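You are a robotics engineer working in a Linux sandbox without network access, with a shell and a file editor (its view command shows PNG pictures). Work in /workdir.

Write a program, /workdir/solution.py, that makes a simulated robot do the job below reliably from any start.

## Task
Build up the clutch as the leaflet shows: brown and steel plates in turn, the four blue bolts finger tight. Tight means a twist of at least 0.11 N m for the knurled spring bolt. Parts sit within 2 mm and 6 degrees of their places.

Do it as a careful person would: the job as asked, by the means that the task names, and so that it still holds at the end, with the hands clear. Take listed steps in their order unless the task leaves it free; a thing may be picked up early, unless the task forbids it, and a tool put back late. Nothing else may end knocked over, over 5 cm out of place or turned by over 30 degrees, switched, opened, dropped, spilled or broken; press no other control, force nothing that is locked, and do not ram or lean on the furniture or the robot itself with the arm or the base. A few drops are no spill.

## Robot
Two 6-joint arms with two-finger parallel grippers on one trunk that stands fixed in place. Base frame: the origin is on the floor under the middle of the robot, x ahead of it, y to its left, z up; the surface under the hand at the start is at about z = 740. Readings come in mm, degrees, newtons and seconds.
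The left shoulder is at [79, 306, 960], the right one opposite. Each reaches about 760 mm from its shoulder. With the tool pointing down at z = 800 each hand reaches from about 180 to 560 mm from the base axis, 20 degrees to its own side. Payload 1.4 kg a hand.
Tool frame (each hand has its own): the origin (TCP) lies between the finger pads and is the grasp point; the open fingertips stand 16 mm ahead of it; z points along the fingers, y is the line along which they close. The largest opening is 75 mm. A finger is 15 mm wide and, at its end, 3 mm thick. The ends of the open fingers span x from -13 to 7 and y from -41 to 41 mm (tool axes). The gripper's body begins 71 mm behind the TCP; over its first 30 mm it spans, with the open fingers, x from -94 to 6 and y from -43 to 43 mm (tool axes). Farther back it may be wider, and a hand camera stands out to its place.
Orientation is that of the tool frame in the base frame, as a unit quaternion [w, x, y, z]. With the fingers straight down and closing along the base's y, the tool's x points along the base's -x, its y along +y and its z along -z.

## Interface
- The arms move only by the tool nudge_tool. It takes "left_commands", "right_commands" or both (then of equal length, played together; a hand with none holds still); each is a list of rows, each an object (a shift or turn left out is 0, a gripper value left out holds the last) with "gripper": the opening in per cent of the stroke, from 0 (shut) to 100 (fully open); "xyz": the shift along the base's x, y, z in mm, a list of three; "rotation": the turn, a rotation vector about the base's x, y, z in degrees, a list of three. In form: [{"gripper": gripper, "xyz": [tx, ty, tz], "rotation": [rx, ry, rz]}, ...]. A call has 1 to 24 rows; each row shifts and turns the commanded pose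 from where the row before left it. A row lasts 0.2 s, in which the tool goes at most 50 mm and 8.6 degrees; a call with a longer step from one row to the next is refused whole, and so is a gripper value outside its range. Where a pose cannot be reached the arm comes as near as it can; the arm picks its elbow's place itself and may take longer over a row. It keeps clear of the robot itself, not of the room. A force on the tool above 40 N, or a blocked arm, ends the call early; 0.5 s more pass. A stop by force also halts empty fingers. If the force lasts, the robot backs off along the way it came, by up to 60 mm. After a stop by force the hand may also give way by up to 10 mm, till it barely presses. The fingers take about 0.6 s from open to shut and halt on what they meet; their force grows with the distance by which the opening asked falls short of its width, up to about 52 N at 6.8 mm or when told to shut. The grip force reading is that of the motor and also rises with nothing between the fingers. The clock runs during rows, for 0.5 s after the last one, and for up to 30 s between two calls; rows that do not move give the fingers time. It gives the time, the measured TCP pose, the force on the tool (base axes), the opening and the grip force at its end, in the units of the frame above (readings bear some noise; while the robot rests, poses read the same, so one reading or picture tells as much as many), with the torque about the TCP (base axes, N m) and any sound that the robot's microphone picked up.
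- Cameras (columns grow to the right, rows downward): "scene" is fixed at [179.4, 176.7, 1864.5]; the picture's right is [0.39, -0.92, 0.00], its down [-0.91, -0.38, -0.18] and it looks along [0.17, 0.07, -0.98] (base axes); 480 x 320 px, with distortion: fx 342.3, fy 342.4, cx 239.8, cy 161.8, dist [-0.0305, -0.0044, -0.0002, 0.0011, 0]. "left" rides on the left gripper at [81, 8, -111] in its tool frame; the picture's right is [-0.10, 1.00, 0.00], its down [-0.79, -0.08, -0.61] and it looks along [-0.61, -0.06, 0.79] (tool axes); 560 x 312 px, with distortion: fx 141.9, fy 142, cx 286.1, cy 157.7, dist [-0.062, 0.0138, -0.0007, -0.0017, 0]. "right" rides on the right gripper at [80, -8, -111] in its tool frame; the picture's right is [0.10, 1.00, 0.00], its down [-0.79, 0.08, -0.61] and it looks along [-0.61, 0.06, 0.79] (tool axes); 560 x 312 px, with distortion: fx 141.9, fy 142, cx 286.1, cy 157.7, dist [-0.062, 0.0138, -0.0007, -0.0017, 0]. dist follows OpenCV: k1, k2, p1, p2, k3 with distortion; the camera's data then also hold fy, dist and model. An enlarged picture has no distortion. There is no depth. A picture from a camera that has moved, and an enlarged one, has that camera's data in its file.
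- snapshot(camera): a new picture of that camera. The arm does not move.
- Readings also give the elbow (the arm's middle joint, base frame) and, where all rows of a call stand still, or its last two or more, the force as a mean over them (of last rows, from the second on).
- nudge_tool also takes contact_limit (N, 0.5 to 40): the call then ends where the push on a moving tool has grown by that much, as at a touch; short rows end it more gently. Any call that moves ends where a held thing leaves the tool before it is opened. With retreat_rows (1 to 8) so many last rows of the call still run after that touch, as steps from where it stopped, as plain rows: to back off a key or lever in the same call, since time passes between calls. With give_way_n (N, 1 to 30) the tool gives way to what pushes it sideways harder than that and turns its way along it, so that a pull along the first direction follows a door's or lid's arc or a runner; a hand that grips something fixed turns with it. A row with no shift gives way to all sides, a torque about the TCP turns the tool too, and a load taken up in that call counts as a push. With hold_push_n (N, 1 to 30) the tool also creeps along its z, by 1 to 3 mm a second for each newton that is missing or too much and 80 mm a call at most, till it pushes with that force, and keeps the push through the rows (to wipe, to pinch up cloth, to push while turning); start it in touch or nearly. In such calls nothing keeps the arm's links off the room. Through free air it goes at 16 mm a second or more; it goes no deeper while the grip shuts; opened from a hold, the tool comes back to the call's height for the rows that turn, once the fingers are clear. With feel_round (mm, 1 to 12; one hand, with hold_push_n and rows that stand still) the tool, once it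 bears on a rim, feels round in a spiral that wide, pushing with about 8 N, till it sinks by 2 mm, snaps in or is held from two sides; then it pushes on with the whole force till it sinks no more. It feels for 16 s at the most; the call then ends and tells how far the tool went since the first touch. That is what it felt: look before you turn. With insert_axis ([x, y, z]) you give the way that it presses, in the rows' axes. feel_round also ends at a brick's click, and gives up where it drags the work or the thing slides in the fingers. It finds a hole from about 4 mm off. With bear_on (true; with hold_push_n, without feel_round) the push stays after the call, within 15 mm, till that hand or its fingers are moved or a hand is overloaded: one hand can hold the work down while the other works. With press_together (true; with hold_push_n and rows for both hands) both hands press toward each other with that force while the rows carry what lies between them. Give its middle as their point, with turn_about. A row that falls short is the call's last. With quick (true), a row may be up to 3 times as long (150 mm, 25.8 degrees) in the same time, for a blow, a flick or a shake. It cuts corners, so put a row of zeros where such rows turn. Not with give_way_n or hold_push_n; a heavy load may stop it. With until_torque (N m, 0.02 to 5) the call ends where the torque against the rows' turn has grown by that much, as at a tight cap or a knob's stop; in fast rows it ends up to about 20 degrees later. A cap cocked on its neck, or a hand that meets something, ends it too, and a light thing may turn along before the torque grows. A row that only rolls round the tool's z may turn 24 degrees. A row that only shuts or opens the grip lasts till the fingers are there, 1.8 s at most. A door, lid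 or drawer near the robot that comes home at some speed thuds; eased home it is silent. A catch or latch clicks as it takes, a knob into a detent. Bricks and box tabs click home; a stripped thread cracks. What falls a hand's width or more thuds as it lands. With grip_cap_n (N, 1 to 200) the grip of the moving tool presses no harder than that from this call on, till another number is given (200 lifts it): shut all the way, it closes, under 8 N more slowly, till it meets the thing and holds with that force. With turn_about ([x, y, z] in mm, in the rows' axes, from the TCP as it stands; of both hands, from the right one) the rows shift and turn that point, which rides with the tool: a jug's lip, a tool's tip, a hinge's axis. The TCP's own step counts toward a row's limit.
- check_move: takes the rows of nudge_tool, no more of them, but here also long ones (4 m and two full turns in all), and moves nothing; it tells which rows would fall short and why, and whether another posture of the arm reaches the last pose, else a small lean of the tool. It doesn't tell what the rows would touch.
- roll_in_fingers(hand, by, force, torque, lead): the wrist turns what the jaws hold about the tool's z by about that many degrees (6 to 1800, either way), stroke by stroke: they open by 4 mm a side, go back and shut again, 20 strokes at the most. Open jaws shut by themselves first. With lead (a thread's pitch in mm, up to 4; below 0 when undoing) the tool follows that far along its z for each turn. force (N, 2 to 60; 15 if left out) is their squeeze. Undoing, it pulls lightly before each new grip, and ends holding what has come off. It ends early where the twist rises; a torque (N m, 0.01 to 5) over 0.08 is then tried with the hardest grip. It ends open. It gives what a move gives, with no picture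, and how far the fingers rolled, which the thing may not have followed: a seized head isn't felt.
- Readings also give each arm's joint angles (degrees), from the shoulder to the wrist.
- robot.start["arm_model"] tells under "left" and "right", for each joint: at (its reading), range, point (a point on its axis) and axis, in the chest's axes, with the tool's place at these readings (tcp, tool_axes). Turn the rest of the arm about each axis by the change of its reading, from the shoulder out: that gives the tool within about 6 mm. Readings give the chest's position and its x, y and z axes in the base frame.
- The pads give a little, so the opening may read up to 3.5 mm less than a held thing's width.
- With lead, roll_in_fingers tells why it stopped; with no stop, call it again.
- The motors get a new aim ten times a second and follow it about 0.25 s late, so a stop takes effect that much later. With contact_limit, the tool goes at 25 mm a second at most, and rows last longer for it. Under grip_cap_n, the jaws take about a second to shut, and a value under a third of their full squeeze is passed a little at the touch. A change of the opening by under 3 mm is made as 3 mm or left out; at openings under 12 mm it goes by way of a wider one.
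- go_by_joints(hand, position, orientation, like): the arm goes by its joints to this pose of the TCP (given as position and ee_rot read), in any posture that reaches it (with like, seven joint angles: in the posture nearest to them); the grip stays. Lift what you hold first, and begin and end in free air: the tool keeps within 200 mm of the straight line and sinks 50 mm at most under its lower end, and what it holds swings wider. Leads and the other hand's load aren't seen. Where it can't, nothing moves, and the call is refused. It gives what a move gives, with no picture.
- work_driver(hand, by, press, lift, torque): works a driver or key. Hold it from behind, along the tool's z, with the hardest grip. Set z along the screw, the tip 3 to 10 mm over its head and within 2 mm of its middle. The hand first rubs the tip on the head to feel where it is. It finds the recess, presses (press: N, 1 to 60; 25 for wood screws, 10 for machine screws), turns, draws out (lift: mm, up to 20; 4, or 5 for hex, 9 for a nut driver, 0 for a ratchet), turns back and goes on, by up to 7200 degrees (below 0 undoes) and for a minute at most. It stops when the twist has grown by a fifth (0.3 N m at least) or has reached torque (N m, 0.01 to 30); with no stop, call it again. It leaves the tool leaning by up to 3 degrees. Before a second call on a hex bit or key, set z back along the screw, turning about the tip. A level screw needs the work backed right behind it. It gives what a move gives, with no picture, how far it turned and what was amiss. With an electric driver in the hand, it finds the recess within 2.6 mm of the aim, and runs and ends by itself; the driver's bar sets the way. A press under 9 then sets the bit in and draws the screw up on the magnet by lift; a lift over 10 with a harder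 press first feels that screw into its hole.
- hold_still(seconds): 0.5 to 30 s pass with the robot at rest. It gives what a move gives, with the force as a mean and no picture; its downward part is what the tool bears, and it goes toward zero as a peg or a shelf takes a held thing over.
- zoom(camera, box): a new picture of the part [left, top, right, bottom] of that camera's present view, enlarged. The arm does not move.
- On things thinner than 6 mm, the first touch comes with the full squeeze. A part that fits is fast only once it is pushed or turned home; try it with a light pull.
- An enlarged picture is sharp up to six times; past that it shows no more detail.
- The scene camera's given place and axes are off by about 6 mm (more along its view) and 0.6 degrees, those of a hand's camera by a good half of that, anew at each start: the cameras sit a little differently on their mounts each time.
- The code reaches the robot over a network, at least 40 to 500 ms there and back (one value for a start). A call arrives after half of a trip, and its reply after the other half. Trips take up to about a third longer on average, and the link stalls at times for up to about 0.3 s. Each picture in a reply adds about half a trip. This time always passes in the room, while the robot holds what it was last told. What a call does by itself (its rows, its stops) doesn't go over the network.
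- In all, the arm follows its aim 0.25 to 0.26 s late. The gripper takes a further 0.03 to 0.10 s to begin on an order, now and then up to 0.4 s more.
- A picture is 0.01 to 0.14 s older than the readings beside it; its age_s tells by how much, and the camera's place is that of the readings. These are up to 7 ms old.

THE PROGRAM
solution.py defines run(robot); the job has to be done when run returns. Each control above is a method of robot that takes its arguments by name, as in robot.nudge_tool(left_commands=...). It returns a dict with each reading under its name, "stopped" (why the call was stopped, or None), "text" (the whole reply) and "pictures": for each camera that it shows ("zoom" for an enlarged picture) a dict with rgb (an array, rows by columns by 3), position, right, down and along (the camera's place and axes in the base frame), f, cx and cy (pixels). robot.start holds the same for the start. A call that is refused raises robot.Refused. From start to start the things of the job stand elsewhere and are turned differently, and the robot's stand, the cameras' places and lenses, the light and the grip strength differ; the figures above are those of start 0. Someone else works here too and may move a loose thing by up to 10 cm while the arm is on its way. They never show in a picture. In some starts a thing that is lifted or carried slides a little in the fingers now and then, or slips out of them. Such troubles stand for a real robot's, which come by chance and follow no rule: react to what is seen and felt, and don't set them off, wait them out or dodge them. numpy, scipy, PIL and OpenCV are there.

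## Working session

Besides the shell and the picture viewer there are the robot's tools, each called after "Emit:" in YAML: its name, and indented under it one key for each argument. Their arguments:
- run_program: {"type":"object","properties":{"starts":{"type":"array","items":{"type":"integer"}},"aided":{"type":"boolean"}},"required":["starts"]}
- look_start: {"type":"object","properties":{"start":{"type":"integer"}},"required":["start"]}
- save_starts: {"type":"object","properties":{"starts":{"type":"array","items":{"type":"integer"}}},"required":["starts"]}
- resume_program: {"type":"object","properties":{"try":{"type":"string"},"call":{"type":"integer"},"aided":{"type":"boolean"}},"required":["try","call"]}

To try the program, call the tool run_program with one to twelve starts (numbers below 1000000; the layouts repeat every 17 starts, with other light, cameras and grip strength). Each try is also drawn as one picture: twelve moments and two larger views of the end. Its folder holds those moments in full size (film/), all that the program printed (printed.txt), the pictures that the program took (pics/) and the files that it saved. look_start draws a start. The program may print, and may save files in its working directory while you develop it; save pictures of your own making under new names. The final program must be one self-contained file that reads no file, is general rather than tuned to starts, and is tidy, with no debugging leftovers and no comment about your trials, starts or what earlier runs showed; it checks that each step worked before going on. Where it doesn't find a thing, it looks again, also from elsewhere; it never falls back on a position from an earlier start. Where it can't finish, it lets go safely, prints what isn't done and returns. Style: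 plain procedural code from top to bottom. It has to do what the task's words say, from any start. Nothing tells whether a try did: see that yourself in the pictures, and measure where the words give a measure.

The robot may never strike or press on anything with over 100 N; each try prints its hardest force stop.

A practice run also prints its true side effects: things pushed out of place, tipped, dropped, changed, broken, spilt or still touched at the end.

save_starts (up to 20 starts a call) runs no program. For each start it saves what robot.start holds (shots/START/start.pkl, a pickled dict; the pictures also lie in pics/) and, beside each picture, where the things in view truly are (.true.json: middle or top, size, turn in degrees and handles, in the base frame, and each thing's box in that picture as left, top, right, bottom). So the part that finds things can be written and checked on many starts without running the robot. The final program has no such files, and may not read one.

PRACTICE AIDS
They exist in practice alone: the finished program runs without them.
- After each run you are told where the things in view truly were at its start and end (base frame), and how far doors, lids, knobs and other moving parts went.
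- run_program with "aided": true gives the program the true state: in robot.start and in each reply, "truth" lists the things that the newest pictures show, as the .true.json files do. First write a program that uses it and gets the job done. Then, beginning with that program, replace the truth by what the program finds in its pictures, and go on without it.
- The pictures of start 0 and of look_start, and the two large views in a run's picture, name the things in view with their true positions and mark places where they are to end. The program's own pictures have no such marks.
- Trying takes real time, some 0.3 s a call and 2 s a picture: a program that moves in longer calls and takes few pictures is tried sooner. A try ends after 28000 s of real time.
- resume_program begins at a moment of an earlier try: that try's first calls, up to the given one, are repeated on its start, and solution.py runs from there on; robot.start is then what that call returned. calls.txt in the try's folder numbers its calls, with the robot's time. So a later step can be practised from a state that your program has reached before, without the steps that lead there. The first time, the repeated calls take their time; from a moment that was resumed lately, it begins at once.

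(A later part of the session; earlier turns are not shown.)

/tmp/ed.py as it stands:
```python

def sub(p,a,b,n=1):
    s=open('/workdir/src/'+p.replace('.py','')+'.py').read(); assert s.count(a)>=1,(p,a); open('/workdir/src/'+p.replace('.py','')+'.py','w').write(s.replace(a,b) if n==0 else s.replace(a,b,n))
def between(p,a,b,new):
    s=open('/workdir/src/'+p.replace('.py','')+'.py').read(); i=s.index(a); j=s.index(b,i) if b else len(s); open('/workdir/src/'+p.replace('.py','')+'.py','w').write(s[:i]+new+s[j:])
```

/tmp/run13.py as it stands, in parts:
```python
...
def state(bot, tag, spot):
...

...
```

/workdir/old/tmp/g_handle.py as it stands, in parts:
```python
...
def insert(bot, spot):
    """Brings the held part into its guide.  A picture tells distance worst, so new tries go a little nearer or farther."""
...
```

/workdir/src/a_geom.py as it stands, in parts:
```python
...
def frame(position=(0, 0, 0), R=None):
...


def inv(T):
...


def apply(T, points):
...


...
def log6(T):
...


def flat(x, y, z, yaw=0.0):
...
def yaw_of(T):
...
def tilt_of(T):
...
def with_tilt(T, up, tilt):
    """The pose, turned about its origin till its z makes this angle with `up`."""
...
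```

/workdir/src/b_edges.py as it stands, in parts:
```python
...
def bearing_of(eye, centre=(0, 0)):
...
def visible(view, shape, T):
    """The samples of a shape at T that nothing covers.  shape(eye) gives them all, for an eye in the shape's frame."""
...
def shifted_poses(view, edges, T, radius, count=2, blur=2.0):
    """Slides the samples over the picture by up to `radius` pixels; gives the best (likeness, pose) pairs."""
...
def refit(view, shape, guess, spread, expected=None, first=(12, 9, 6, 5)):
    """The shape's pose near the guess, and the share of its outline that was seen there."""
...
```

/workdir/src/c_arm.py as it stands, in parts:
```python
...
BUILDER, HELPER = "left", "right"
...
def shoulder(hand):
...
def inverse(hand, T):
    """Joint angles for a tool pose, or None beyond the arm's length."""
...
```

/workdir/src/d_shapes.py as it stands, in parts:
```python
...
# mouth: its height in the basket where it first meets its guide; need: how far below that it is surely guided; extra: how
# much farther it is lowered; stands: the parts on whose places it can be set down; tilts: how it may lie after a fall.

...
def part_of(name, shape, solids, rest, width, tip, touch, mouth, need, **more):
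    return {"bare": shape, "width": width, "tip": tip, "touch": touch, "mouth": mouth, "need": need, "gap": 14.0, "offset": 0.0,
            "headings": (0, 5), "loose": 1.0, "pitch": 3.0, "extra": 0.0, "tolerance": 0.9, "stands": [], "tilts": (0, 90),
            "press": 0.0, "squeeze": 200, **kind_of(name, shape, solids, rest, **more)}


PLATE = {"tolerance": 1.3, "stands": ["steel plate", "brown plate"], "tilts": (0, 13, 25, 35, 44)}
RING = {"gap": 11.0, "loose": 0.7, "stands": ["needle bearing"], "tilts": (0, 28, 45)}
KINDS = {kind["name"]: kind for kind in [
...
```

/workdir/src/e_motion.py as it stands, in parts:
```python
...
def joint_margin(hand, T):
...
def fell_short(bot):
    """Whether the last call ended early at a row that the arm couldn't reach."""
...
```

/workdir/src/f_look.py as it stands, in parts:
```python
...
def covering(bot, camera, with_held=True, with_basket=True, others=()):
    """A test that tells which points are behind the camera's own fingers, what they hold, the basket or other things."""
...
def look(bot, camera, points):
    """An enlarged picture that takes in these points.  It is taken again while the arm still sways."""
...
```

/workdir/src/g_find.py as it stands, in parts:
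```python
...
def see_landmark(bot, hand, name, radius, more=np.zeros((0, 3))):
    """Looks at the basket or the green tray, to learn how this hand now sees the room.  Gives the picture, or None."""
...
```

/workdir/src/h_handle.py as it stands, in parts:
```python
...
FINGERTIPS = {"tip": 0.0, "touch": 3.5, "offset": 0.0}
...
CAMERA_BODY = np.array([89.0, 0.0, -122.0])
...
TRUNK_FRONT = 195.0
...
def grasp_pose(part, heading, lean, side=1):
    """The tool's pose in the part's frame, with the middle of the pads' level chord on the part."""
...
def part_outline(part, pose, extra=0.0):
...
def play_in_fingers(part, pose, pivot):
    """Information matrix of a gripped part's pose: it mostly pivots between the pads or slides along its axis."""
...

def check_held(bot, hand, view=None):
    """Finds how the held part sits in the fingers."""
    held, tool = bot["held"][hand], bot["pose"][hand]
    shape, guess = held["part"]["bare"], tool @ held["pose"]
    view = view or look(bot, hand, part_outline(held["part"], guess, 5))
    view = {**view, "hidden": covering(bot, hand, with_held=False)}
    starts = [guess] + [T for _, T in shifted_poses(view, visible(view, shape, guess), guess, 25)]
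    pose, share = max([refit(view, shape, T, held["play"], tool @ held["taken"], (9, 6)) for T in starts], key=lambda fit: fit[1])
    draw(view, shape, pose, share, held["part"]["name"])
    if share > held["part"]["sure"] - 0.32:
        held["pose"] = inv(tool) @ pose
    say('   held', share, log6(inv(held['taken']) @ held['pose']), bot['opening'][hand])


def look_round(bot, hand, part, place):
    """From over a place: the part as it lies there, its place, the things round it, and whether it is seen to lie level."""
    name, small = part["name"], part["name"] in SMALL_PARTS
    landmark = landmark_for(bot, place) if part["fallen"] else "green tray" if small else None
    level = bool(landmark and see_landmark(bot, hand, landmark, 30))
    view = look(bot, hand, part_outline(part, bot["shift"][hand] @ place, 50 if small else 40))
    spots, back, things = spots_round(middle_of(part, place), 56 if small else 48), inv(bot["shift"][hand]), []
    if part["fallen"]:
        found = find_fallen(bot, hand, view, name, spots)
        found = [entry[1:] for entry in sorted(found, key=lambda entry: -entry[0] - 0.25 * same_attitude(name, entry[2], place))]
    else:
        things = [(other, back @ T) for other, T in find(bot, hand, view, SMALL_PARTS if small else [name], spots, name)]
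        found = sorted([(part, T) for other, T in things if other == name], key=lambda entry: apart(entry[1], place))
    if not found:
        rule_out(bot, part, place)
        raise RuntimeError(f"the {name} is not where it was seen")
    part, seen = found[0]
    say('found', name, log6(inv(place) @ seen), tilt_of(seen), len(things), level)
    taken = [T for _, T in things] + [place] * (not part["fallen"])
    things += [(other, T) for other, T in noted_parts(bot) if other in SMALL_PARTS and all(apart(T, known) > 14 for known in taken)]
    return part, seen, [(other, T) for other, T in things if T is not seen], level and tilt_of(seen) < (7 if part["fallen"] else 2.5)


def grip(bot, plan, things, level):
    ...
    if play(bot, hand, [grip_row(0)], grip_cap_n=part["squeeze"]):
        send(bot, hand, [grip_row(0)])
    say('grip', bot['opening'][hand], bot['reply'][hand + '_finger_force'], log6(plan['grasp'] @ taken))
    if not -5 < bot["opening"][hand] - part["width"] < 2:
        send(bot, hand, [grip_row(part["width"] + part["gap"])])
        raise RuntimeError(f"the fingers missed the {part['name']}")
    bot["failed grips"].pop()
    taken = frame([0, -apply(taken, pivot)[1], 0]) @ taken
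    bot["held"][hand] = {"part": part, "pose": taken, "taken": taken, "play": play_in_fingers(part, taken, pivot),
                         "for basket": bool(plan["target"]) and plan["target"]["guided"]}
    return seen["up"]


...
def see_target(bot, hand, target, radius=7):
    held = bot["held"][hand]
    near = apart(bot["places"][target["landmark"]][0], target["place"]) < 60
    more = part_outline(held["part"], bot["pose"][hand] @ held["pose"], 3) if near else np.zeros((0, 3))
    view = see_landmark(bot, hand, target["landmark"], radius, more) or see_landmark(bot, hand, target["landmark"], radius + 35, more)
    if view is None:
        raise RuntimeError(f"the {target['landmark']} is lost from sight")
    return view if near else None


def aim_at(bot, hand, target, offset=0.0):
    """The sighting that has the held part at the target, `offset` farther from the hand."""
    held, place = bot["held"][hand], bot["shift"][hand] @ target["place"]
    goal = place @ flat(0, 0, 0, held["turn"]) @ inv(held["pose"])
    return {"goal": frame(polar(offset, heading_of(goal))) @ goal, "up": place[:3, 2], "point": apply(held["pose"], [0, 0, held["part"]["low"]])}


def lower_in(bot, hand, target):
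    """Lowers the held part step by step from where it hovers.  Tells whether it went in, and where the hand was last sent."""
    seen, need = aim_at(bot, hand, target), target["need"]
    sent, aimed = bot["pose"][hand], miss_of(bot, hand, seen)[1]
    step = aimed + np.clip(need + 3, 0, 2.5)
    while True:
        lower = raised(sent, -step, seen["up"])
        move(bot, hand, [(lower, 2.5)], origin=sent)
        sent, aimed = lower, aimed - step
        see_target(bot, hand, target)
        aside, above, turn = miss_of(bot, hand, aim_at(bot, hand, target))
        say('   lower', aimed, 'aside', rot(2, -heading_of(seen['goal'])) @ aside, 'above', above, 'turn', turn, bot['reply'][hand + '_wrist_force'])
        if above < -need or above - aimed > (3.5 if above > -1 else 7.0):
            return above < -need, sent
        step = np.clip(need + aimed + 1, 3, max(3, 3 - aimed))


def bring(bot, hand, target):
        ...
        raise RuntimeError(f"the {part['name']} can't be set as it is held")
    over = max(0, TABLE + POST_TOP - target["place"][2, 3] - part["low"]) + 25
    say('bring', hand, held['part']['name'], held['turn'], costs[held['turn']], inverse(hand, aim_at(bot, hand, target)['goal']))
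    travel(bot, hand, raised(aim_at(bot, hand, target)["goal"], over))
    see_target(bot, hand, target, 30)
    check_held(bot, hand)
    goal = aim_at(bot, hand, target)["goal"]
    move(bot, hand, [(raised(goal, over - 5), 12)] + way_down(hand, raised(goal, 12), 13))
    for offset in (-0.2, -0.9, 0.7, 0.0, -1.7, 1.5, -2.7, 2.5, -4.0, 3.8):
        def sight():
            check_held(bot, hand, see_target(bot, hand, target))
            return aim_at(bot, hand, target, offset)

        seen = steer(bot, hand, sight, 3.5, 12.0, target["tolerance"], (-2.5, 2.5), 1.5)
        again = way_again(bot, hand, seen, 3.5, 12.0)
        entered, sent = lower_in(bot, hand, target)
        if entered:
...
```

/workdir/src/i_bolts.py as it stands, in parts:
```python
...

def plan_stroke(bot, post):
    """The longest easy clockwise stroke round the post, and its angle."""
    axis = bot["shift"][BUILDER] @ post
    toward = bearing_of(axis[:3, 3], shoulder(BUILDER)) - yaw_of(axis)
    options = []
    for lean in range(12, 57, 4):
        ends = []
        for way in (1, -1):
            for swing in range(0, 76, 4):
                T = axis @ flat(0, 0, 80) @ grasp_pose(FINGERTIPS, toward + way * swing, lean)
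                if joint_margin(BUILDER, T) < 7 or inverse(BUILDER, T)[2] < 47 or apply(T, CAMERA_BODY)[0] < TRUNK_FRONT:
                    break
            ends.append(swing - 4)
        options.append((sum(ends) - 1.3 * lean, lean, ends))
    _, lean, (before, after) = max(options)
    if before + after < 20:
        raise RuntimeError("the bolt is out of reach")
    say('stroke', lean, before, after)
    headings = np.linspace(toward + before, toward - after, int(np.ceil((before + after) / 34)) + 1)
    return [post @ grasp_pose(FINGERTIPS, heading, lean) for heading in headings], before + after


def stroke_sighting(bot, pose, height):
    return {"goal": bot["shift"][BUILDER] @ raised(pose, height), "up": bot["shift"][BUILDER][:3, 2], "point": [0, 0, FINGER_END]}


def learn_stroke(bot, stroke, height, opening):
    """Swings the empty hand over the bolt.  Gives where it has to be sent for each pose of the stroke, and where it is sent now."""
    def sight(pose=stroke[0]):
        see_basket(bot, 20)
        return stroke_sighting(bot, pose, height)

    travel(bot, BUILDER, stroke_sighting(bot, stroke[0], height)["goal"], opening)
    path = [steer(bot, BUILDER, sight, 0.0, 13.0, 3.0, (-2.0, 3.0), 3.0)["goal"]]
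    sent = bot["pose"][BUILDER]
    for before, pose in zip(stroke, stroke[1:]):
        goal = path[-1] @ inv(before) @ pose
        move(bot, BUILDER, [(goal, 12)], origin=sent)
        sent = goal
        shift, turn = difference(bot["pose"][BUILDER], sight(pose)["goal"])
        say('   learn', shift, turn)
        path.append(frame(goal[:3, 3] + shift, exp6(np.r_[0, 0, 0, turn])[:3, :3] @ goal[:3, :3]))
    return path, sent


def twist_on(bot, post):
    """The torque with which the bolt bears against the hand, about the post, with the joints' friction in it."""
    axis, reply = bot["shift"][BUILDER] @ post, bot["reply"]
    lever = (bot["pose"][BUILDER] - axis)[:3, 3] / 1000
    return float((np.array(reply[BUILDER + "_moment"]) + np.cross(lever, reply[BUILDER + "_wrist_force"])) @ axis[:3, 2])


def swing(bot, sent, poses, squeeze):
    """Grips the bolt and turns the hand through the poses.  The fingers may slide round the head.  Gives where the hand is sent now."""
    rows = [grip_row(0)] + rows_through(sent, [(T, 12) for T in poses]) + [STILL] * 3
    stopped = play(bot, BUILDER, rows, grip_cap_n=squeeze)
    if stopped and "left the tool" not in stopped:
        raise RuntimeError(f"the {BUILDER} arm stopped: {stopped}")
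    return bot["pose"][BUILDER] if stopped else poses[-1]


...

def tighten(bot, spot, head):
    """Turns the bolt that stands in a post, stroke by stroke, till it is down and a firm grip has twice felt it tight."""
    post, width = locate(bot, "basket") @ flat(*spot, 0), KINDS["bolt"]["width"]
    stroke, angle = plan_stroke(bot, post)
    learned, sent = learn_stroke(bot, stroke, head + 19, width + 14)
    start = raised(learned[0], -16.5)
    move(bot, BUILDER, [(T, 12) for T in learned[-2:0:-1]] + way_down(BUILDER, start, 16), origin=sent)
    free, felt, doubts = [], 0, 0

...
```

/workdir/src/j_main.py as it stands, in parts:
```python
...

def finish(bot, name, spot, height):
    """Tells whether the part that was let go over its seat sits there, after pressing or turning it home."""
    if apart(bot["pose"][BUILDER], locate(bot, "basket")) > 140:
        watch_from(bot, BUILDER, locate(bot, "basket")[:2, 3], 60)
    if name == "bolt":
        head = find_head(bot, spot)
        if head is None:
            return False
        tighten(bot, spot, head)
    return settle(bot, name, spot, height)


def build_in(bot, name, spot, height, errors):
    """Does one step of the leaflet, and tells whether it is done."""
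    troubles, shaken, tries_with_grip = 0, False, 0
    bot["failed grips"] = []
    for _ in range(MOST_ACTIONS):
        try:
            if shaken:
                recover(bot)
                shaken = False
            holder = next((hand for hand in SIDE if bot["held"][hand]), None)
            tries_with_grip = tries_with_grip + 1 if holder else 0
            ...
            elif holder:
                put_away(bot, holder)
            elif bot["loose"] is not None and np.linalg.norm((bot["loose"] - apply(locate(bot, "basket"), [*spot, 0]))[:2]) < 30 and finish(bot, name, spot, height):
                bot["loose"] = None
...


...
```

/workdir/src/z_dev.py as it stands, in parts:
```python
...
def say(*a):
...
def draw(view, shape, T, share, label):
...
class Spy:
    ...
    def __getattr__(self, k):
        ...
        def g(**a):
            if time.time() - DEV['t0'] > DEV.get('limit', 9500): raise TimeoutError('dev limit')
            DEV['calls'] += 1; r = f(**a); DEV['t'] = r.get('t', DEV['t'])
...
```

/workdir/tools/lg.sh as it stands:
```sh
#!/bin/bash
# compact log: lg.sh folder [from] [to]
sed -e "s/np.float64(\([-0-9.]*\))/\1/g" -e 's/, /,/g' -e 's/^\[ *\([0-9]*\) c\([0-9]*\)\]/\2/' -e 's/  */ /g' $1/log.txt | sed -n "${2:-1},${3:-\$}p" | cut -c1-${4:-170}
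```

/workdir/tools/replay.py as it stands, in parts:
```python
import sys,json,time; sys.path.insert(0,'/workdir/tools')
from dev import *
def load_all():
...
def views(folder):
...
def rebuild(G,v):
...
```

```bash
cd /workdir && cat > /tmp/e4.py <<'EOF'
exec(open('/tmp/ed.py').read())
# held hysteresis
between('h_handle','def check_held','def look_round','''def check_held(bot, hand, view=None):
    """Finds how the held part sits in the fingers.  Once that is known, it takes a clearly better fit to believe in a jump."""
    held, tool = bot["held"][hand], bot["pose"][hand]
    shape, guess = held["part"]["bare"], tool @ held["pose"]
    view = view or look(bot, hand, part_outline(held["part"], guess, 5))
    view = {**view, "hidden": covering(bot, hand, with_held=False)}
    starts = [(guess, (3,)), (guess, (9, 6))] + [(T, (9, 6)) for _, T in shifted_poses(view, visible(view, shape, guess), guess, 25)]
    fits = [refit(view, shape, T, held["play"], tool @ held["taken"], reaches) for T, reaches in starts]
    jumps = [np.linalg.norm((T - guess)[:3, 3]) > 1.2 or tilt_of(inv(guess) @ T) > 2 for T, _ in fits]
    pose, share = fits[np.argmax([share - 0.12 * (jump and held["seen"]) for (_, share), jump in zip(fits, jumps)])]
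    draw(view, shape, pose, share, held["part"]["name"])
    if share > held["part"]["sure"] - 0.32:
        held["pose"], held["seen"] = inv(tool) @ pose, True
    say('   held', share, log6(inv(held['taken']) @ held['pose']), bot['opening'][hand])


''')
sub('h_handle','''"play": play_in_fingers(part, taken, pivot),
                         "for basket"''','''"play": play_in_fingers(part, taken, pivot), "seen": False,
                         "for basket"''')
# ring slant
sub('h_handle','''    """The sighting that has the held part at the target, `offset` farther from the hand."""
    held, place = bot["held"][hand], bot["shift"][hand] @ target["place"]
    goal = place @ flat(0, 0, 0, held["turn"]) @ inv(held["pose"])''','''    """The sighting that has the held part at the target, `offset` farther from the hand."""
    held, place = bot["held"][hand], bot["shift"][hand] @ target["place"]
    slant = max(0.0, tilt_of(inv(held["taken"]) @ held["pose"]) - held["part"]["slant"])
    goal = place @ flat(0, 0, 0, held["turn"]) @ inv(with_tilt(held["pose"], held["taken"][:3, 2], slant))''')
sub('d_shapes','''"press": 0.0, "squeeze": 200,''','''"press": 0.0, "squeeze": 200, "slant": 0.0,''')
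sub('d_shapes','''RING = {"gap": 11.0, "loose": 0.7,''','''RING = {"gap": 11.0, "loose": 0.7, "slant": 8.0,''')
sub('d_shapes','''# much farther it is lowered; stands: the parts on whose places it can be set down; tilts: how it may lie after a fall.''','''# much farther it is lowered; slant: the tilt that its guide forgives; stands: the parts on whose places it can be set down;
# tilts: how it may lie after a fall.''')
sub('h_handle','(3.5 if above > -1 else 7.0)','(3.5 if above > -1 else 5.5)')
sub('h_handle','(-0.2, -0.9, 0.7, 0.0, -1.7, 1.5, -2.7, 2.5, -4.0, 3.8)','(-0.2, -0.9, 0.8, 1.6, -1.7, 0.0, 2.5, -2.7, 3.8, -4.0)')
# see_target fallback
sub('h_handle','''    view = see_landmark(bot, hand, target["landmark"], radius, more) or see_landmark(bot, hand, target["landmark"], radius + 35, more)
    if view is None:
        raise RuntimeError(f"the {target['landmark']} is lost from sight")
    return view if near else None
''','''    for landmark, wider in [(target["landmark"], 0), (target["landmark"], 35)] + [("basket", 40)] * (target["landmark"] != "basket"):
        view = see_landmark(bot, hand, landmark, radius + wider, more)
        if view:
            target["landmark"] = landmark
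            return view if near else None
    raise RuntimeError(f"the {target['landmark']} is lost from sight")
''')
# bolts
between('i_bolts','def plan_stroke','def stroke_sighting','''def swing_room(axis, toward, lean, way, elbow):
    """How far the hand can swing one way round an axis while its elbow stays bent by this much."""
    for swing in range(0, 76, 4):
        T = axis @ flat(0, 0, 80) @ grasp_pose(FINGERTIPS, toward + way * swing, lean)
        if joint_margin(BUILDER, T) < 7 or inverse(BUILDER, T)[2] < elbow or apply(T, CAMERA_BODY)[0] < TRUNK_FRONT:
            break
    return swing - 4


def plan_stroke(bot, post, troubles):
    """The longest easy clockwise stroke round the post, and its angle.  A stretched arm sways, so it is stretched only
    as far as need be, and each trouble shortens the stroke."""
    axis = bot["shift"][BUILDER] @ post
    toward = bearing_of(axis[:3, 3], shoulder(BUILDER)) - yaw_of(axis)
    for elbow in (62, 55, 47):
        options = [(lean, [swing_room(axis, toward, lean, way, elbow) for way in (1, -1)]) for lean in range(12, 57, 4)]
        lean, ends = max(options, key=lambda option: sum(option[1]) - 1.3 * option[0])
        if sum(ends) >= 64:
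            break
    if sum(ends) < 20:
        raise RuntimeError("the bolt is out of reach")
    before, after = [max(min(end, 24), end - 8 * troubles) for end in ends]
    say('stroke', elbow, lean, before, after)
    headings = np.linspace(toward + before, toward - after, int(np.ceil((before + after) / 34)) + 1)
    return [post @ grasp_pose(FINGERTIPS, heading, lean) for heading in headings], before + after


''')
sub('i_bolts','''    sent = bot["pose"][BUILDER]
    for before, pose in zip(stroke, stroke[1:]):''','''    sent, shift_at_start = bot["pose"][BUILDER], bot["shift"][BUILDER]
    for before, pose in zip(stroke, stroke[1:]):''')
sub('i_bolts','''    return path, sent


def twist_on(bot, post):
    """The torque with which the bolt bears against the hand, about the post, with the joints' friction in it."""
    axis, reply = bot["shift"][BUILDER] @ post, bot["reply"]
''','''    bot["shift"][BUILDER] = shift_at_start
    return path, sent


def twist_on(bot, hold):
    """The torque with which the bolt bears against the hand, with the joints' friction in it.  `hold` is its axis in the tool frame."""
    axis, reply = bot["pose"][BUILDER] @ hold, bot["reply"]
''')
sub('i_bolts','if stopped else poses[-1]','if stopped or fell_short(bot) else poses[-1]')
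sub('i_bolts','def tighten(bot, spot, head):','def tighten(bot, spot, head, troubles):')
sub('i_bolts','plan_stroke(bot, post)\n    learned','plan_stroke(bot, post, troubles)\n    hold = inv(stroke[0]) @ post\n    learned')
sub('i_bolts','twist_on(bot, post)','twist_on(bot, hold)',0)
sub('j_main','def finish(bot, name, spot, height):','def finish(bot, name, spot, height, troubles):')
sub('j_main','tighten(bot, spot, head)','tighten(bot, spot, head, troubles)')
sub('j_main','and finish(bot, name, spot, height):','and finish(bot, name, spot, height, troubles):')
sub('z_dev',"DEV.get('limit', 9500)","DEV.get('limit', 12000)")
EOF
python3 /tmp/e4.py && cat > /tmp/b3.py <<'EOF'
import sys; sys.path.insert(0,'/workdir/tools')
from replay import *
G=load_all()
folder=sys.argv[1]; lo,hi=int(sys.argv[2]),int(sys.argv[3]); verbose=len(sys.argv)>4
V=views('runs/'+folder); state=None; n=0; dif=0
for v in V:
    l=[x for x in v['log'] if x.startswith('held')]
    if not l or not lo<=v['call']<=hi or not v['held']: continue
    bot,view,p=rebuild(G,v); h=bot['held'][v['hand']]
    if state is not None and np.allclose(state['taken'],h['taken']): h['pose'],h['seen']=state['pose'],state['seen']
    else: h['seen']=False
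    out=[]; G['say']=lambda *a: out.append(a)
    G['check_held'](bot,v['hand'],view); state=dict(h)
    old=np.array(eval(l[0][l[0].index('['):l[0].index(']')+1])); new=out[-1][2]; n+=1
    d=np.linalg.norm((old-new)[:3])>0.6 or np.linalg.norm((old-new)[3:5])>1.5
    dif+=d
    if verbose or d: print(v['call'],v['name'][:8],l[0][:70],'-> %.2f'%out[-1][1],new.round(2).tolist(),'*'*d)
print(folder,n,dif)
EOF
python3 /tmp/b3.py 034_start102 240 330 v
```

```text
Traceback (most recent call last):
  File "/tmp/b3.py", line 17, in <module>
    if verbose or d: print(v['call'],v['name'][:8],l[0][:70],'-> %.2f'%out[-1][1],new.round(2).tolist(),'*'*d)
                                                                                                        ~~~^~
TypeError: can't multiply sequence by non-int of type 'numpy.bool'
```

```bash
cd /workdir && sed -i "s/'\*'\*d)/'*'*int(d))/" /tmp/b3.py && python3 /tmp/b3.py 034_start102 240 330 v; for s in 104 111 116 117; do python3 /tmp/b3.py 034_start$s 0 3000; done
```

```text
245 push rod held 0.78 [-0.27, -0.65, 1.34, -1.48, 1.11, -0.02] 6.9 -> 0.80 [-0.28, -0.65, 1.35, -1.5, 1.11, -0.01] 
255 push rod held 0.76 [-1.92, -2.88, -1.05, -5.79, 3.58, -0.07] 6.9 -> 0.77 [-0.27, -0.7, 1.35, -1.55, 1.16, -0.01] *
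257 push rod held 0.72 [-0.0, -0.46, 1.37, -1.05, 0.67, -0.01] 6.9 -> 0.72 [-0.0, -0.46, 1.37, -1.05, 0.67, -0.01] 
259 push rod held 0.77 [0.65, 0.33, 0.1, 1.04, -0.92, -0.0] 6.9 -> 0.78 [0.0, -0.39, 1.27, -0.95, 0.58, -0.01] *
261 push rod held 0.89 [-0.25, -0.54, 1.25, -1.14, 1.12, -0.01] 6.9 -> 0.87 [-0.25, -0.54, 1.25, -1.14, 1.12, -0.01] 
263 push rod held 0.84 [-0.24, -0.73, 1.34, -1.49, 1.12, -0.01] 6.9 -> 0.84 [-0.24, -0.74, 1.34, -1.49, 1.12, -0.01] 
273 push rod held 0.87 [-0.21, -0.67, 1.36, -1.39, 1.04, -0.01] 6.9 -> 0.87 [-0.21, -0.67, 1.36, -1.39, 1.03, -0.01] 
275 push rod held 0.86 [-1.83, -2.54, 1.0, -5.02, 4.22, -0.03] 6.9 -> 0.84 [-0.21, -0.69, 1.32, -1.46, 1.09, -0.01] *
277 push rod held 0.83 [-0.12, -0.56, 1.48, -1.24, 0.82, -0.01] 6.9 -> 0.83 [-0.12, -0.56, 1.47, -1.23, 0.82, -0.01] 
279 push rod held 0.87 [-0.22, -0.64, 1.29, -1.35, 1.1, -0.0] 6.9 -> 0.87 [-0.22, -0.64, 1.29, -1.35, 1.09, -0.0] 
281 push rod held 0.87 [-1.29, -1.77, 1.14, -3.53, 3.1, -0.02] 6.9 -> 0.80 [-0.05, -0.46, 1.35, -0.99, 0.73, 0.0] *
283 push rod held 0.79 [-0.31, -0.77, 1.42, -1.7, 1.15, -0.01] 6.9 -> 0.80 [-0.32, -0.77, 1.42, -1.7, 1.14, -0.01] 
285 push rod held 0.8 [-1.89, -2.52, 1.12, -5.02, 4.31, -0.02] 6.9 -> 0.79 [-0.22, -0.67, 1.43, -1.45, 1.09, -0.02] *
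287 push rod held 0.8 [-0.28, -0.68, 1.43, -1.46, 1.09, -0.01] 6.9 -> 0.80 [-0.28, -0.68, 1.42, -1.47, 1.09, -0.01] 
289 push rod held 0.87 [-0.27, -0.72, 1.34, -1.53, 1.1, -0.01] 6.9 -> 0.87 [-0.27, -0.72, 1.34, -1.53, 1.1, -0.01] 
291 push rod held 0.88 [-2.22, -2.72, 0.98, -5.4, 4.86, -0.03] 6.9 -> 0.83 [-0.21, -0.67, 1.34, -1.45, 0.96, -0.01] *
293 push rod held 0.92 [-0.14, -0.52, 1.42, -1.34, 0.74, -0.02] 6.9 -> 0.92 [-0.14, -0.52, 1.41, -1.34, 0.74, -0.02] 
295 push rod held 0.81 [-0.27, -0.7, 1.4, -1.45, 1.2, -0.01] 6.9 -> 0.81 [-0.27, -0.7, 1.4, -1.45, 1.2, -0.01] 
303 push rod held 0.81 [-0.43, -0.69, 1.58, -1.49, 1.08, 0.11] 6.9 -> 0.84 [-0.42, -0.71, 1.69, -1.51, 1.05, -0.01] 
305 push rod held 0.9 [-0.24, -0.63, 1.24, -1.39, 0.98, 0.0] 6.9 -> 0.90 [-0.24, -0.63, 1.24, -1.39, 0.99, 0.0] 
307 push rod held 0.83 [-0.28, -0.69, 1.4, -1.45, 1.13, -0.01] 6.9 -> 0.83 [-0.28, -0.69, 1.4, -1.45, 1.13, -0.01] 
309 push rod held 0.81 [-0.31, -0.72, 1.34, -1.6, 1.18, -0.01] 6.9 -> 0.81 [-0.31, -0.72, 1.34, -1.6, 1.18, -0.01] 
319 push rod held 0.67 [0.48, 0.1, -0.01, 0.6, -0.59, -0.0] 6.9 -> 0.79 [-0.29, -0.76, 1.4, -1.64, 1.12, -0.01] *
321 push rod held 0.84 [-2.12, -2.81, 0.98, -5.63, 4.81, -0.04] 6.9 -> 0.81 [-0.2, -0.65, 1.23, -1.38, 1.03, -0.01] *
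323 push rod held 0.83 [-0.06, -0.54, 1.43, -1.23, 0.7, -0.01] 6.9 -> 0.83 [-0.07, -0.54, 1.43, -1.23, 0.7, -0.01] 
325 push rod held 0.75 [-0.23, -0.7, 1.38, -1.42, 1.15, -0.01] 6.9 -> 0.75 [-0.23, -0.7, 1.38, -1.42, 1.15, -0.01] 
327 push rod held 0.84 [-0.2, -0.68, 1.34, -1.38, 0.98, -0.01] 6.9 -> 0.84 [-0.2, -0.68, 1.34, -1.38, 0.98, -0.01] 
034_start102 27 8
686 bolt held 0.54 [2.45, -0.28, 1.11, -2.99, -3.29, -0.02] 18.3 -> 0.57 [1.46, -0.21, 1.45, -3.23, -1.3, -0.11] *
034_start104 79 1
034_start111 82 0
1005 spring held 0.57 [-1.57, 0.71, -2.91, 1.89, 3.02, 0.28] 15.6 -> 0.55 [0.99, -0.54, 0.17, -1.27, -2.64, -0.04] *
1007 spring held 0.57 [-1.07, 1.05, -3.03, 2.57, 1.84, 0.29] 15.6 -> 0.59 [1.04, -0.15, 0.37, -0.36, -3.21, -0.04] *
1009 spring held 0.56 [-1.46, 1.49, -2.97, 3.39, 3.21, 0.3] 15.6 -> 0.58 [0.82, 0.1, 0.2, -0.01, -2.72, -0.03] *
034_start116 158 3
274 push rod held 0.86 [0.61, -0.06, 0.4, -0.66, -0.67, -0.01] 6.9 -> 0.90 [-0.03, 0.1, 0.4, -0.08, 0.32, -0.01] *
034_start117 80 1
```

```bash
cd /workdir && tools/lg.sh runs/034_start116 995 1030 150 | grep -v "^[0-9]* basket 0\.[6-9]" | cut -c1-130; echo; tools/lg.sh runs/034_start104 660 720 150 | grep -v "^[0-9]* basket 0\.[6-9]" | cut -c1-130
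```

```text
1051 steer 0.0 aside [0.73,1.49,0.11] above -1.05 turn 1.0 pressed 0.0
1053 learn [2.19,-1.4,4.5] [-0.69,-1.54,-0.67]
1055 learn [-0.3,-2.18,-2.99] [-0.46,-1.26,-0.28]
1057 learn [-3.88,1.27,-10.67] [-0.17,1.6,-0.18]
1059 learn [-4.37,-0.3,3.91] [-1.17,-0.15,-0.08]
1061 basket 0.48 ([0.25,10.1,3.56,2.17,1.29,1.22],1.0)
1062 bolt 0.65 [-0.12,0.26,71.93]
1062 steer 0.0 aside [-0.8,-2.61,-0.21] above 0.22 turn 1.01 pressed 0.0
1063 stroke 0 head 72.2 twist 0.14 18.8 14.1 [6.67,-0.08,-0.42] [-6.1,-1.3,-0.2]
1066 bolt 0.72 [-0.04,0.2,72.25]
1066 steer 0.0 aside [-1.36,-0.66,-0.04] above 0.03 turn 0.62 pressed 0.0
1067 stroke 1 head 72.07 twist 0.13 19.2 11.0 [6.46,-0.04,-0.9] [-7.9,0.1,-0.3]
1070 bolt 0.78 [-0.04,0.18,71.97]
1070 steer 0.0 aside [-0.85,-0.16,-0.0] above 1.8 turn 0.43 pressed 0.0
1071 stroke 2 head 71.87 twist 0.08 18.0 10.4 [7.57,-1.62,1.07] [-7.6,-1.1,0.6]
1074 bolt 0.75 [-0.07,0.26,71.63]
1074 steer 0.0 aside [0.33,0.77,0.06] above -0.3 turn 0.13 pressed 0.0
1075 stroke 3 head 71.59 twist 0.13 18.8 15.7 [7.04,-1.07,-1.17] [-7.4,-0.6,0.6]
1078 bolt 0.8 [-0.01,0.14,71.35]
1078 steer 0.0 aside [-0.83,-0.54,-0.03] above 0.85 turn 0.23 pressed 0.0
1079 stroke 4 head 71.32 twist 0.12 18.0 12.2 [7.05,-1.46,1.45] [-7.4,-1.2,-1.0]
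1082 bolt 0.69 [-0.07,0.22,70.97]
1082 steer 0.0 aside [1.48,-0.08,-0.03] above -0.6 turn 0.08 pressed 0.0
1083 stroke 5 head 70.99 twist 0.12 18.0 14.1 [6.73,-1.93,2.23] [-5.6,-1.3,0.5]

699 stroke 52 60 60
701 steer 0.0 aside [-2.35,1.14,-0.06] above 7.38 turn 0.82 pressed 0.0
703 steer 0.0 aside [0.44,1.14,-0.02] above -0.9 turn 0.29 pressed 0.0
705 learn [0.51,-0.9,7.29] [-0.07,-1.07,-0.08]
707 learn [1.63,-0.3,2.95] [0.05,-0.77,-0.19]
709 learn [-5.62,2.52,-11.72] [0.67,1.98,-0.43]
711 learn [-0.66,0.43,-2.15] [-0.67,0.12,0.36]
713 bolt 0.81 [0.11,0.0,72.82]
713 steer 0.0 aside [-0.26,-0.93,0.02] above 1.23 turn 0.85 pressed 0.0
714 stroke 0 head 72.71 twist 0.09 18.9 16.4 [4.47,-0.49,-0.74] [-3.3,-2.2,-0.8]
717 bolt 0.77 [0.1,0.06,72.55]
717 steer 0.0 aside [-0.71,-0.78,0.01] above 0.94 turn 0.18 pressed 0.0
718 stroke 1 head 72.46 twist 0.12 18.9 14.8 [4.62,-0.44,1.15] [-8.1,-0.5,-0.7]
721 bolt 0.72 [0.14,-0.03,72.34]
721 steer 0.0 aside [0.52,-0.81,0.03] above 2.32 turn 0.53 pressed 0.0
723 bolt 0.88 [0.01,0.13,71.9]
723 steer 0.0 aside [0.76,0.89,-0.01] above -1.02 turn 0.69 pressed 0.0
724 stroke 2 head 72.07 twist 0.1 18.9 15.4 [5.13,-1.64,1.18] [-7.7,-0.8,-0.2]
727 bolt 0.79 [0.08,0.04,71.9]
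727 steer 0.0 aside [-1.54,-1.05,0.01] above 0.41 turn 0.62 pressed 0.0
728 stroke 3 head 71.82 twist 0.17 18.9 15.1 [4.42,1.49,-2.44] [-8.6,-1.9,0.3]
731 bolt 0.89 [0.07,0.08,71.36]
731 steer 0.0 aside [-0.56,-0.4,0.0] above -0.88 turn 0.19 pressed 0.0
732 stroke 4 head 71.42 twist 0.15 18.9 14.1 [4.67,0.08,-0.28] [-8.7,-0.9,-0.5]
735 bolt 0.79 [0.17,-0.08,71.23]
735 steer 0.0 aside [0.17,-0.1,0.0] above 1.17 turn 0.33 pressed 0.0
736 stroke 5 head 71.16 twist 0.14 18.9 11.9 [4.77,0.04,-0.24] [-8.9,-1.1,-0.7]
739 bolt 0.83 [0.17,-0.08,70.79]
739 steer 0.0 aside [-0.41,0.28,-0.01] above 1.05 turn 0.29 pressed 0.0
740 stroke 6 head 70.81 twist 0.15 18.9 14.8 [4.5,-1.02,1.52] [-7.7,0.1,1.3]
743 bolt 0.73 [0.14,-0.07,70.48]
743 steer 0.0 aside [-0.15,0.08,-0.0] above 0.32 turn 0.46 pressed 0.0
744 stroke 7 head 70.48 twist 0.1 18.9 11.4 [4.92,-0.38,-0.61] [-5.8,-1.2,0.1]
747 bolt 0.66 [0.12,-0.07,70.36]
747 steer 0.0 aside [0.89,-0.54,0.03] above 0.52 turn 0.22 pressed 0.0
748 stroke 8 head 70.25 twist 0.09 18.3 11.8 [4.7,-1.94,2.41] [-5.6,-1.0,0.6]
751 bolt 0.8 [0.16,-0.07,69.81]
751 steer 0.0 aside [-0.23,0.89,-0.03] above -1.09 turn 0.38 pressed 0.0
752 stroke 9 head 69.86 twist 0.15 18.9 15.4 [4.7,0.05,-1.0] [-8.3,-1.5,0.8]
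755 bolt 0.66 [0.14,-0.04,69.53]
755 steer 0.0 aside [0.24,0.62,-0.01] above 1.02 turn 0.23 pressed 0.0
756 stroke 10 head 69.53 twist 0.14 18.9 13.9 [5.16,-1.68,1.22] [-8.6,-1.1,0.5]
```

```bash
cd /workdir && cat > tools/lc.sh <<'EOF'
#!/bin/bash
# lc.sh folder fromcall tocall [width]
/workdir/tools/lg.sh $1 1 100000 ${4:-140} | awk -v a=$2 -v b=$3 '$1>=a && $1<=b' | grep -v "^[0-9]* basket 0\.[6-9][0-9]* *$"
EOF
chmod +x tools/lc.sh; tools/lc.sh runs/034_start116 998 1020; echo; tools/lc.sh runs/034_start104 680 698
```

```text
998 bring left spring 350 11.67 [29.92,51.75,73.44,9.8,89.62,-2.49]
1000 basket 0.88 ([3.63,2.68,-0.16,0.19,-0.0,0.48],0.82)
1001 held 0.48 [0.35,-0.1,0.09,-0.35,0.07,-0.01] 15.6
1003 held 0.54 [1.14,0.48,0.58,1.08,-3.28,-0.06] 15.6
1003 steer 3.5 aside [-1.57,1.31,0.13] above 12.79 turn 3.48 pressed 0.0
1005 held 0.57 [-1.57,0.71,-2.91,1.89,3.02,0.28] 15.6
1005 steer 3.5 aside [-3.73,1.14,0.23] above -1.91 turn 6.41 pressed 0.0
1007 held 0.57 [-1.07,1.05,-3.03,2.57,1.84,0.29] 15.6
1007 steer 3.5 aside [0.89,-0.59,-0.06] above 12.6 turn 1.11 pressed 0.0
1009 held 0.56 [-1.46,1.49,-2.97,3.39,3.21,0.3] 15.6
1009 steer 3.5 aside [-0.09,0.32,0.01] above 2.88 turn 1.21 pressed 0.0
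1011 lower -2.5 aside [-0.27,0.87,0.04] above -2.28 turn 1.11 [-0.6,0.4,2.9]
1013 lower -8.0 aside [-0.76,0.92,0.07] above -7.91 turn 1.09 [-1.4,0.8,2.3]
1015 lower -14.0 aside [-1.27,1.29,0.11] above -13.31 turn 1.09 [0.6,-0.3,2.4]
1018 SEAT spring 0.95 [-0.05,0.38,-0.86,-0.16,-0.48,-59.96]
1019 TRUE spring [564.0,12.0] 90.0 [(19.0,20.0,[777.0,807.0],0),(-19.0,-18.0,[777.0,807.0],0),(-19.0,20.0,[777.0,807.0],0)]
1019 DONE 16 spring real 3165 cpu 159
1019 plan left bolt [591.0,31.0,819.0] w 19.7 head -32 lean 41 44 cost 2 49

680 part 0.64 [0.11,-0.13,-0.2,0.22,-0.01,-0.0]
680 steer 0.0 aside [-0.41,-0.04,-0.0] above 1.2 turn 0.79 pressed 0.0
681 grip 18.5 60.1 [-0.57,0.03,0.34,0.26,-0.68,0.3]
682 bring left bolt 340 3.43 [19.57,42.91,97.51,-18.19,87.34,-1.55]
685 basket 0.71 ([-1.55,0.34,2.44,0.1,0.36,0.12],1.0)
686 held 0.54 [2.45,-0.28,1.11,-2.99,-3.29,-0.02] 18.3
688 held 0.71 [2.78,-0.38,1.3,-4.01,-3.55,0.03] 18.3
688 steer 3.5 aside [1.88,-0.41,0.06] above 12.43 turn 1.1 pressed 0.0
690 held 0.8 [2.58,-0.31,1.28,-3.49,-1.78,0.01] 18.3
690 steer 3.5 aside [-0.23,0.35,-0.01] above 2.64 turn 1.31 pressed 0.0
692 lower -2.5 aside [0.96,0.43,0.03] above -0.91 turn 1.11 [-5.1,0.9,3.2]
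694 lower -5.5 aside [2.49,-0.16,0.08] above -1.79 turn 0.9 [-6.1,0.9,3.5]
696 lower -8.5 aside [2.2,-0.28,0.07] above -5.37 turn 1.04 [-2.1,-0.2,2.0]
```

```bash
cd /workdir && grep -n "TROUBLE\|found steel\|found brown\|found pressure\|plan .* plate" runs/034_start109/log.txt | cut -c1-190 | head -60
```

```text
4:[  14 c26] plan left brown plate [565.0, 117.0, 794.0] w 17.5 head 20 lean 24 24 cost 3 48
6:[  48 c28] found brown plate [-6.89, 21.11, -0.12, 0.55, -0.99, -1.27] 1.14 1 False
7:[  48 c28] plan left brown plate [565.0, 117.0, 794.0] w 17.5 head 19 lean 25 24 cost 1 46
28:[  75 c48] plan left steel plate [565.0, 117.0, 792.0] w 13.1 head -16 lean 41 40 cost 25 72
30:[  80 c50] found steel plate [3.18, -1.52, 2.19, -0.59, 0.13, 0.33] 0.61 1 False
31:[  80 c50] plan left steel plate [565.0, 117.0, 792.0] w 13.1 head -16 lean 41 40 cost 28 75
52:[ 110 c69] plan left brown plate [565.0, 117.0, 794.0] w 17.5 head 19 lean 21 20 cost 6 35
54:[ 115 c71] found brown plate [-5.93, 4.0, 1.45, 1.13, 0.34, -0.13] 1.18 1 False
55:[ 115 c71] plan left brown plate [565.0, 117.0, 794.0] w 17.5 head 19 lean 21 20 cost 5 34
79:[ 143 c92] plan left steel plate [565.0, 117.0, 792.0] w 13.1 head -16 lean 49 48 cost 69 124
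81:[ 148 c94] found steel plate [2.49, -3.82, 3.31, -0.35, 0.89, 0.65] 0.96 1 False
82:[ 148 c94] plan left steel plate [565.0, 117.0, 792.0] w 13.1 head -15 lean 49 48 cost 81 137
103:[ 180 c113] plan left brown plate [565.0, 117.0, 794.0] w 17.5 head 19 lean 21 20 cost 2 31
105:[ 184 c115] found brown plate [-4.47, 4.51, -3.75, 0.79, 0.21, -0.25] 0.82 1 False
106:[ 184 c115] plan left brown plate [565.0, 117.0, 794.0] w 17.5 head 19 lean 21 20 cost 2 32
136:[ 236 c183] plan left steel plate [565.0, 117.0, 792.0] w 13.1 head -16 lean 21 20 cost 27 52
138:[ 251 c185] found steel plate [0.75, -5.03, 3.31, -0.7, 0.5, 0.12] 0.86 1 False
139:[ 251 c185] plan left steel plate [565.0, 117.0, 792.0] w 13.1 head -16 lean 21 20 cost 26 51
160:[ 277 c204] plan left brown plate [565.0, 117.0, 794.0] w 17.5 head 19 lean 17 16 cost 5 36
162:[ 281 c206] found brown plate [-4.73, 4.85, -0.88, 0.94, 0.03, 0.06] 0.94 1 False
163:[ 281 c206] plan left brown plate [565.0, 117.0, 794.0] w 17.5 head 19 lean 17 16 cost 5 37
305:[ 528 c437] plan right pressure plate [371.0, -117.0, 751.0] w 23.8 head 9 lean 14 12 cost 2 18
307:[ 543 c439] found pressure plate [-18.06, -8.65, -7.39, -0.73, 0.71, -0.02] 1.02 1 False
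308:[ 543 c439] plan right pressure plate [371.0, -117.0, 751.0] w 23.8 head 4 lean 10 8 cost 4 15
325:[ 575 c460] plan left pressure plate [565.0, 117.0, 806.0] w 23.8 head -51 lean 24 24 cost 4 48
327:[ 592 c465] TROUBLE pressure plate RuntimeError the pressure plate is not where it was seen
339:[ 657 c561] plan left pressure plate [578.0, 96.0, 806.0] w 23.8 head -65 lean 19 20 cost 10 46
341:[ 685 c566] found pressure plate [-14.98, -52.58, 22.55, -8.06, 7.95, -3.62] 11.32 1 False
342:[ 685 c566] plan left pressure plate [578.0, 96.0, 806.0] w 23.8 head -49 lean 33 24 cost 7 51
344:[ 692 c568] found pressure plate [2.38, -1.59, 0.23, -0.21, -1.02, -89.78] 11.57 1 False
345:[ 692 c568] plan left pressure plate [578.0, 96.0, 806.0] w 23.8 head -49 lean 34 24 cost 6 51
```

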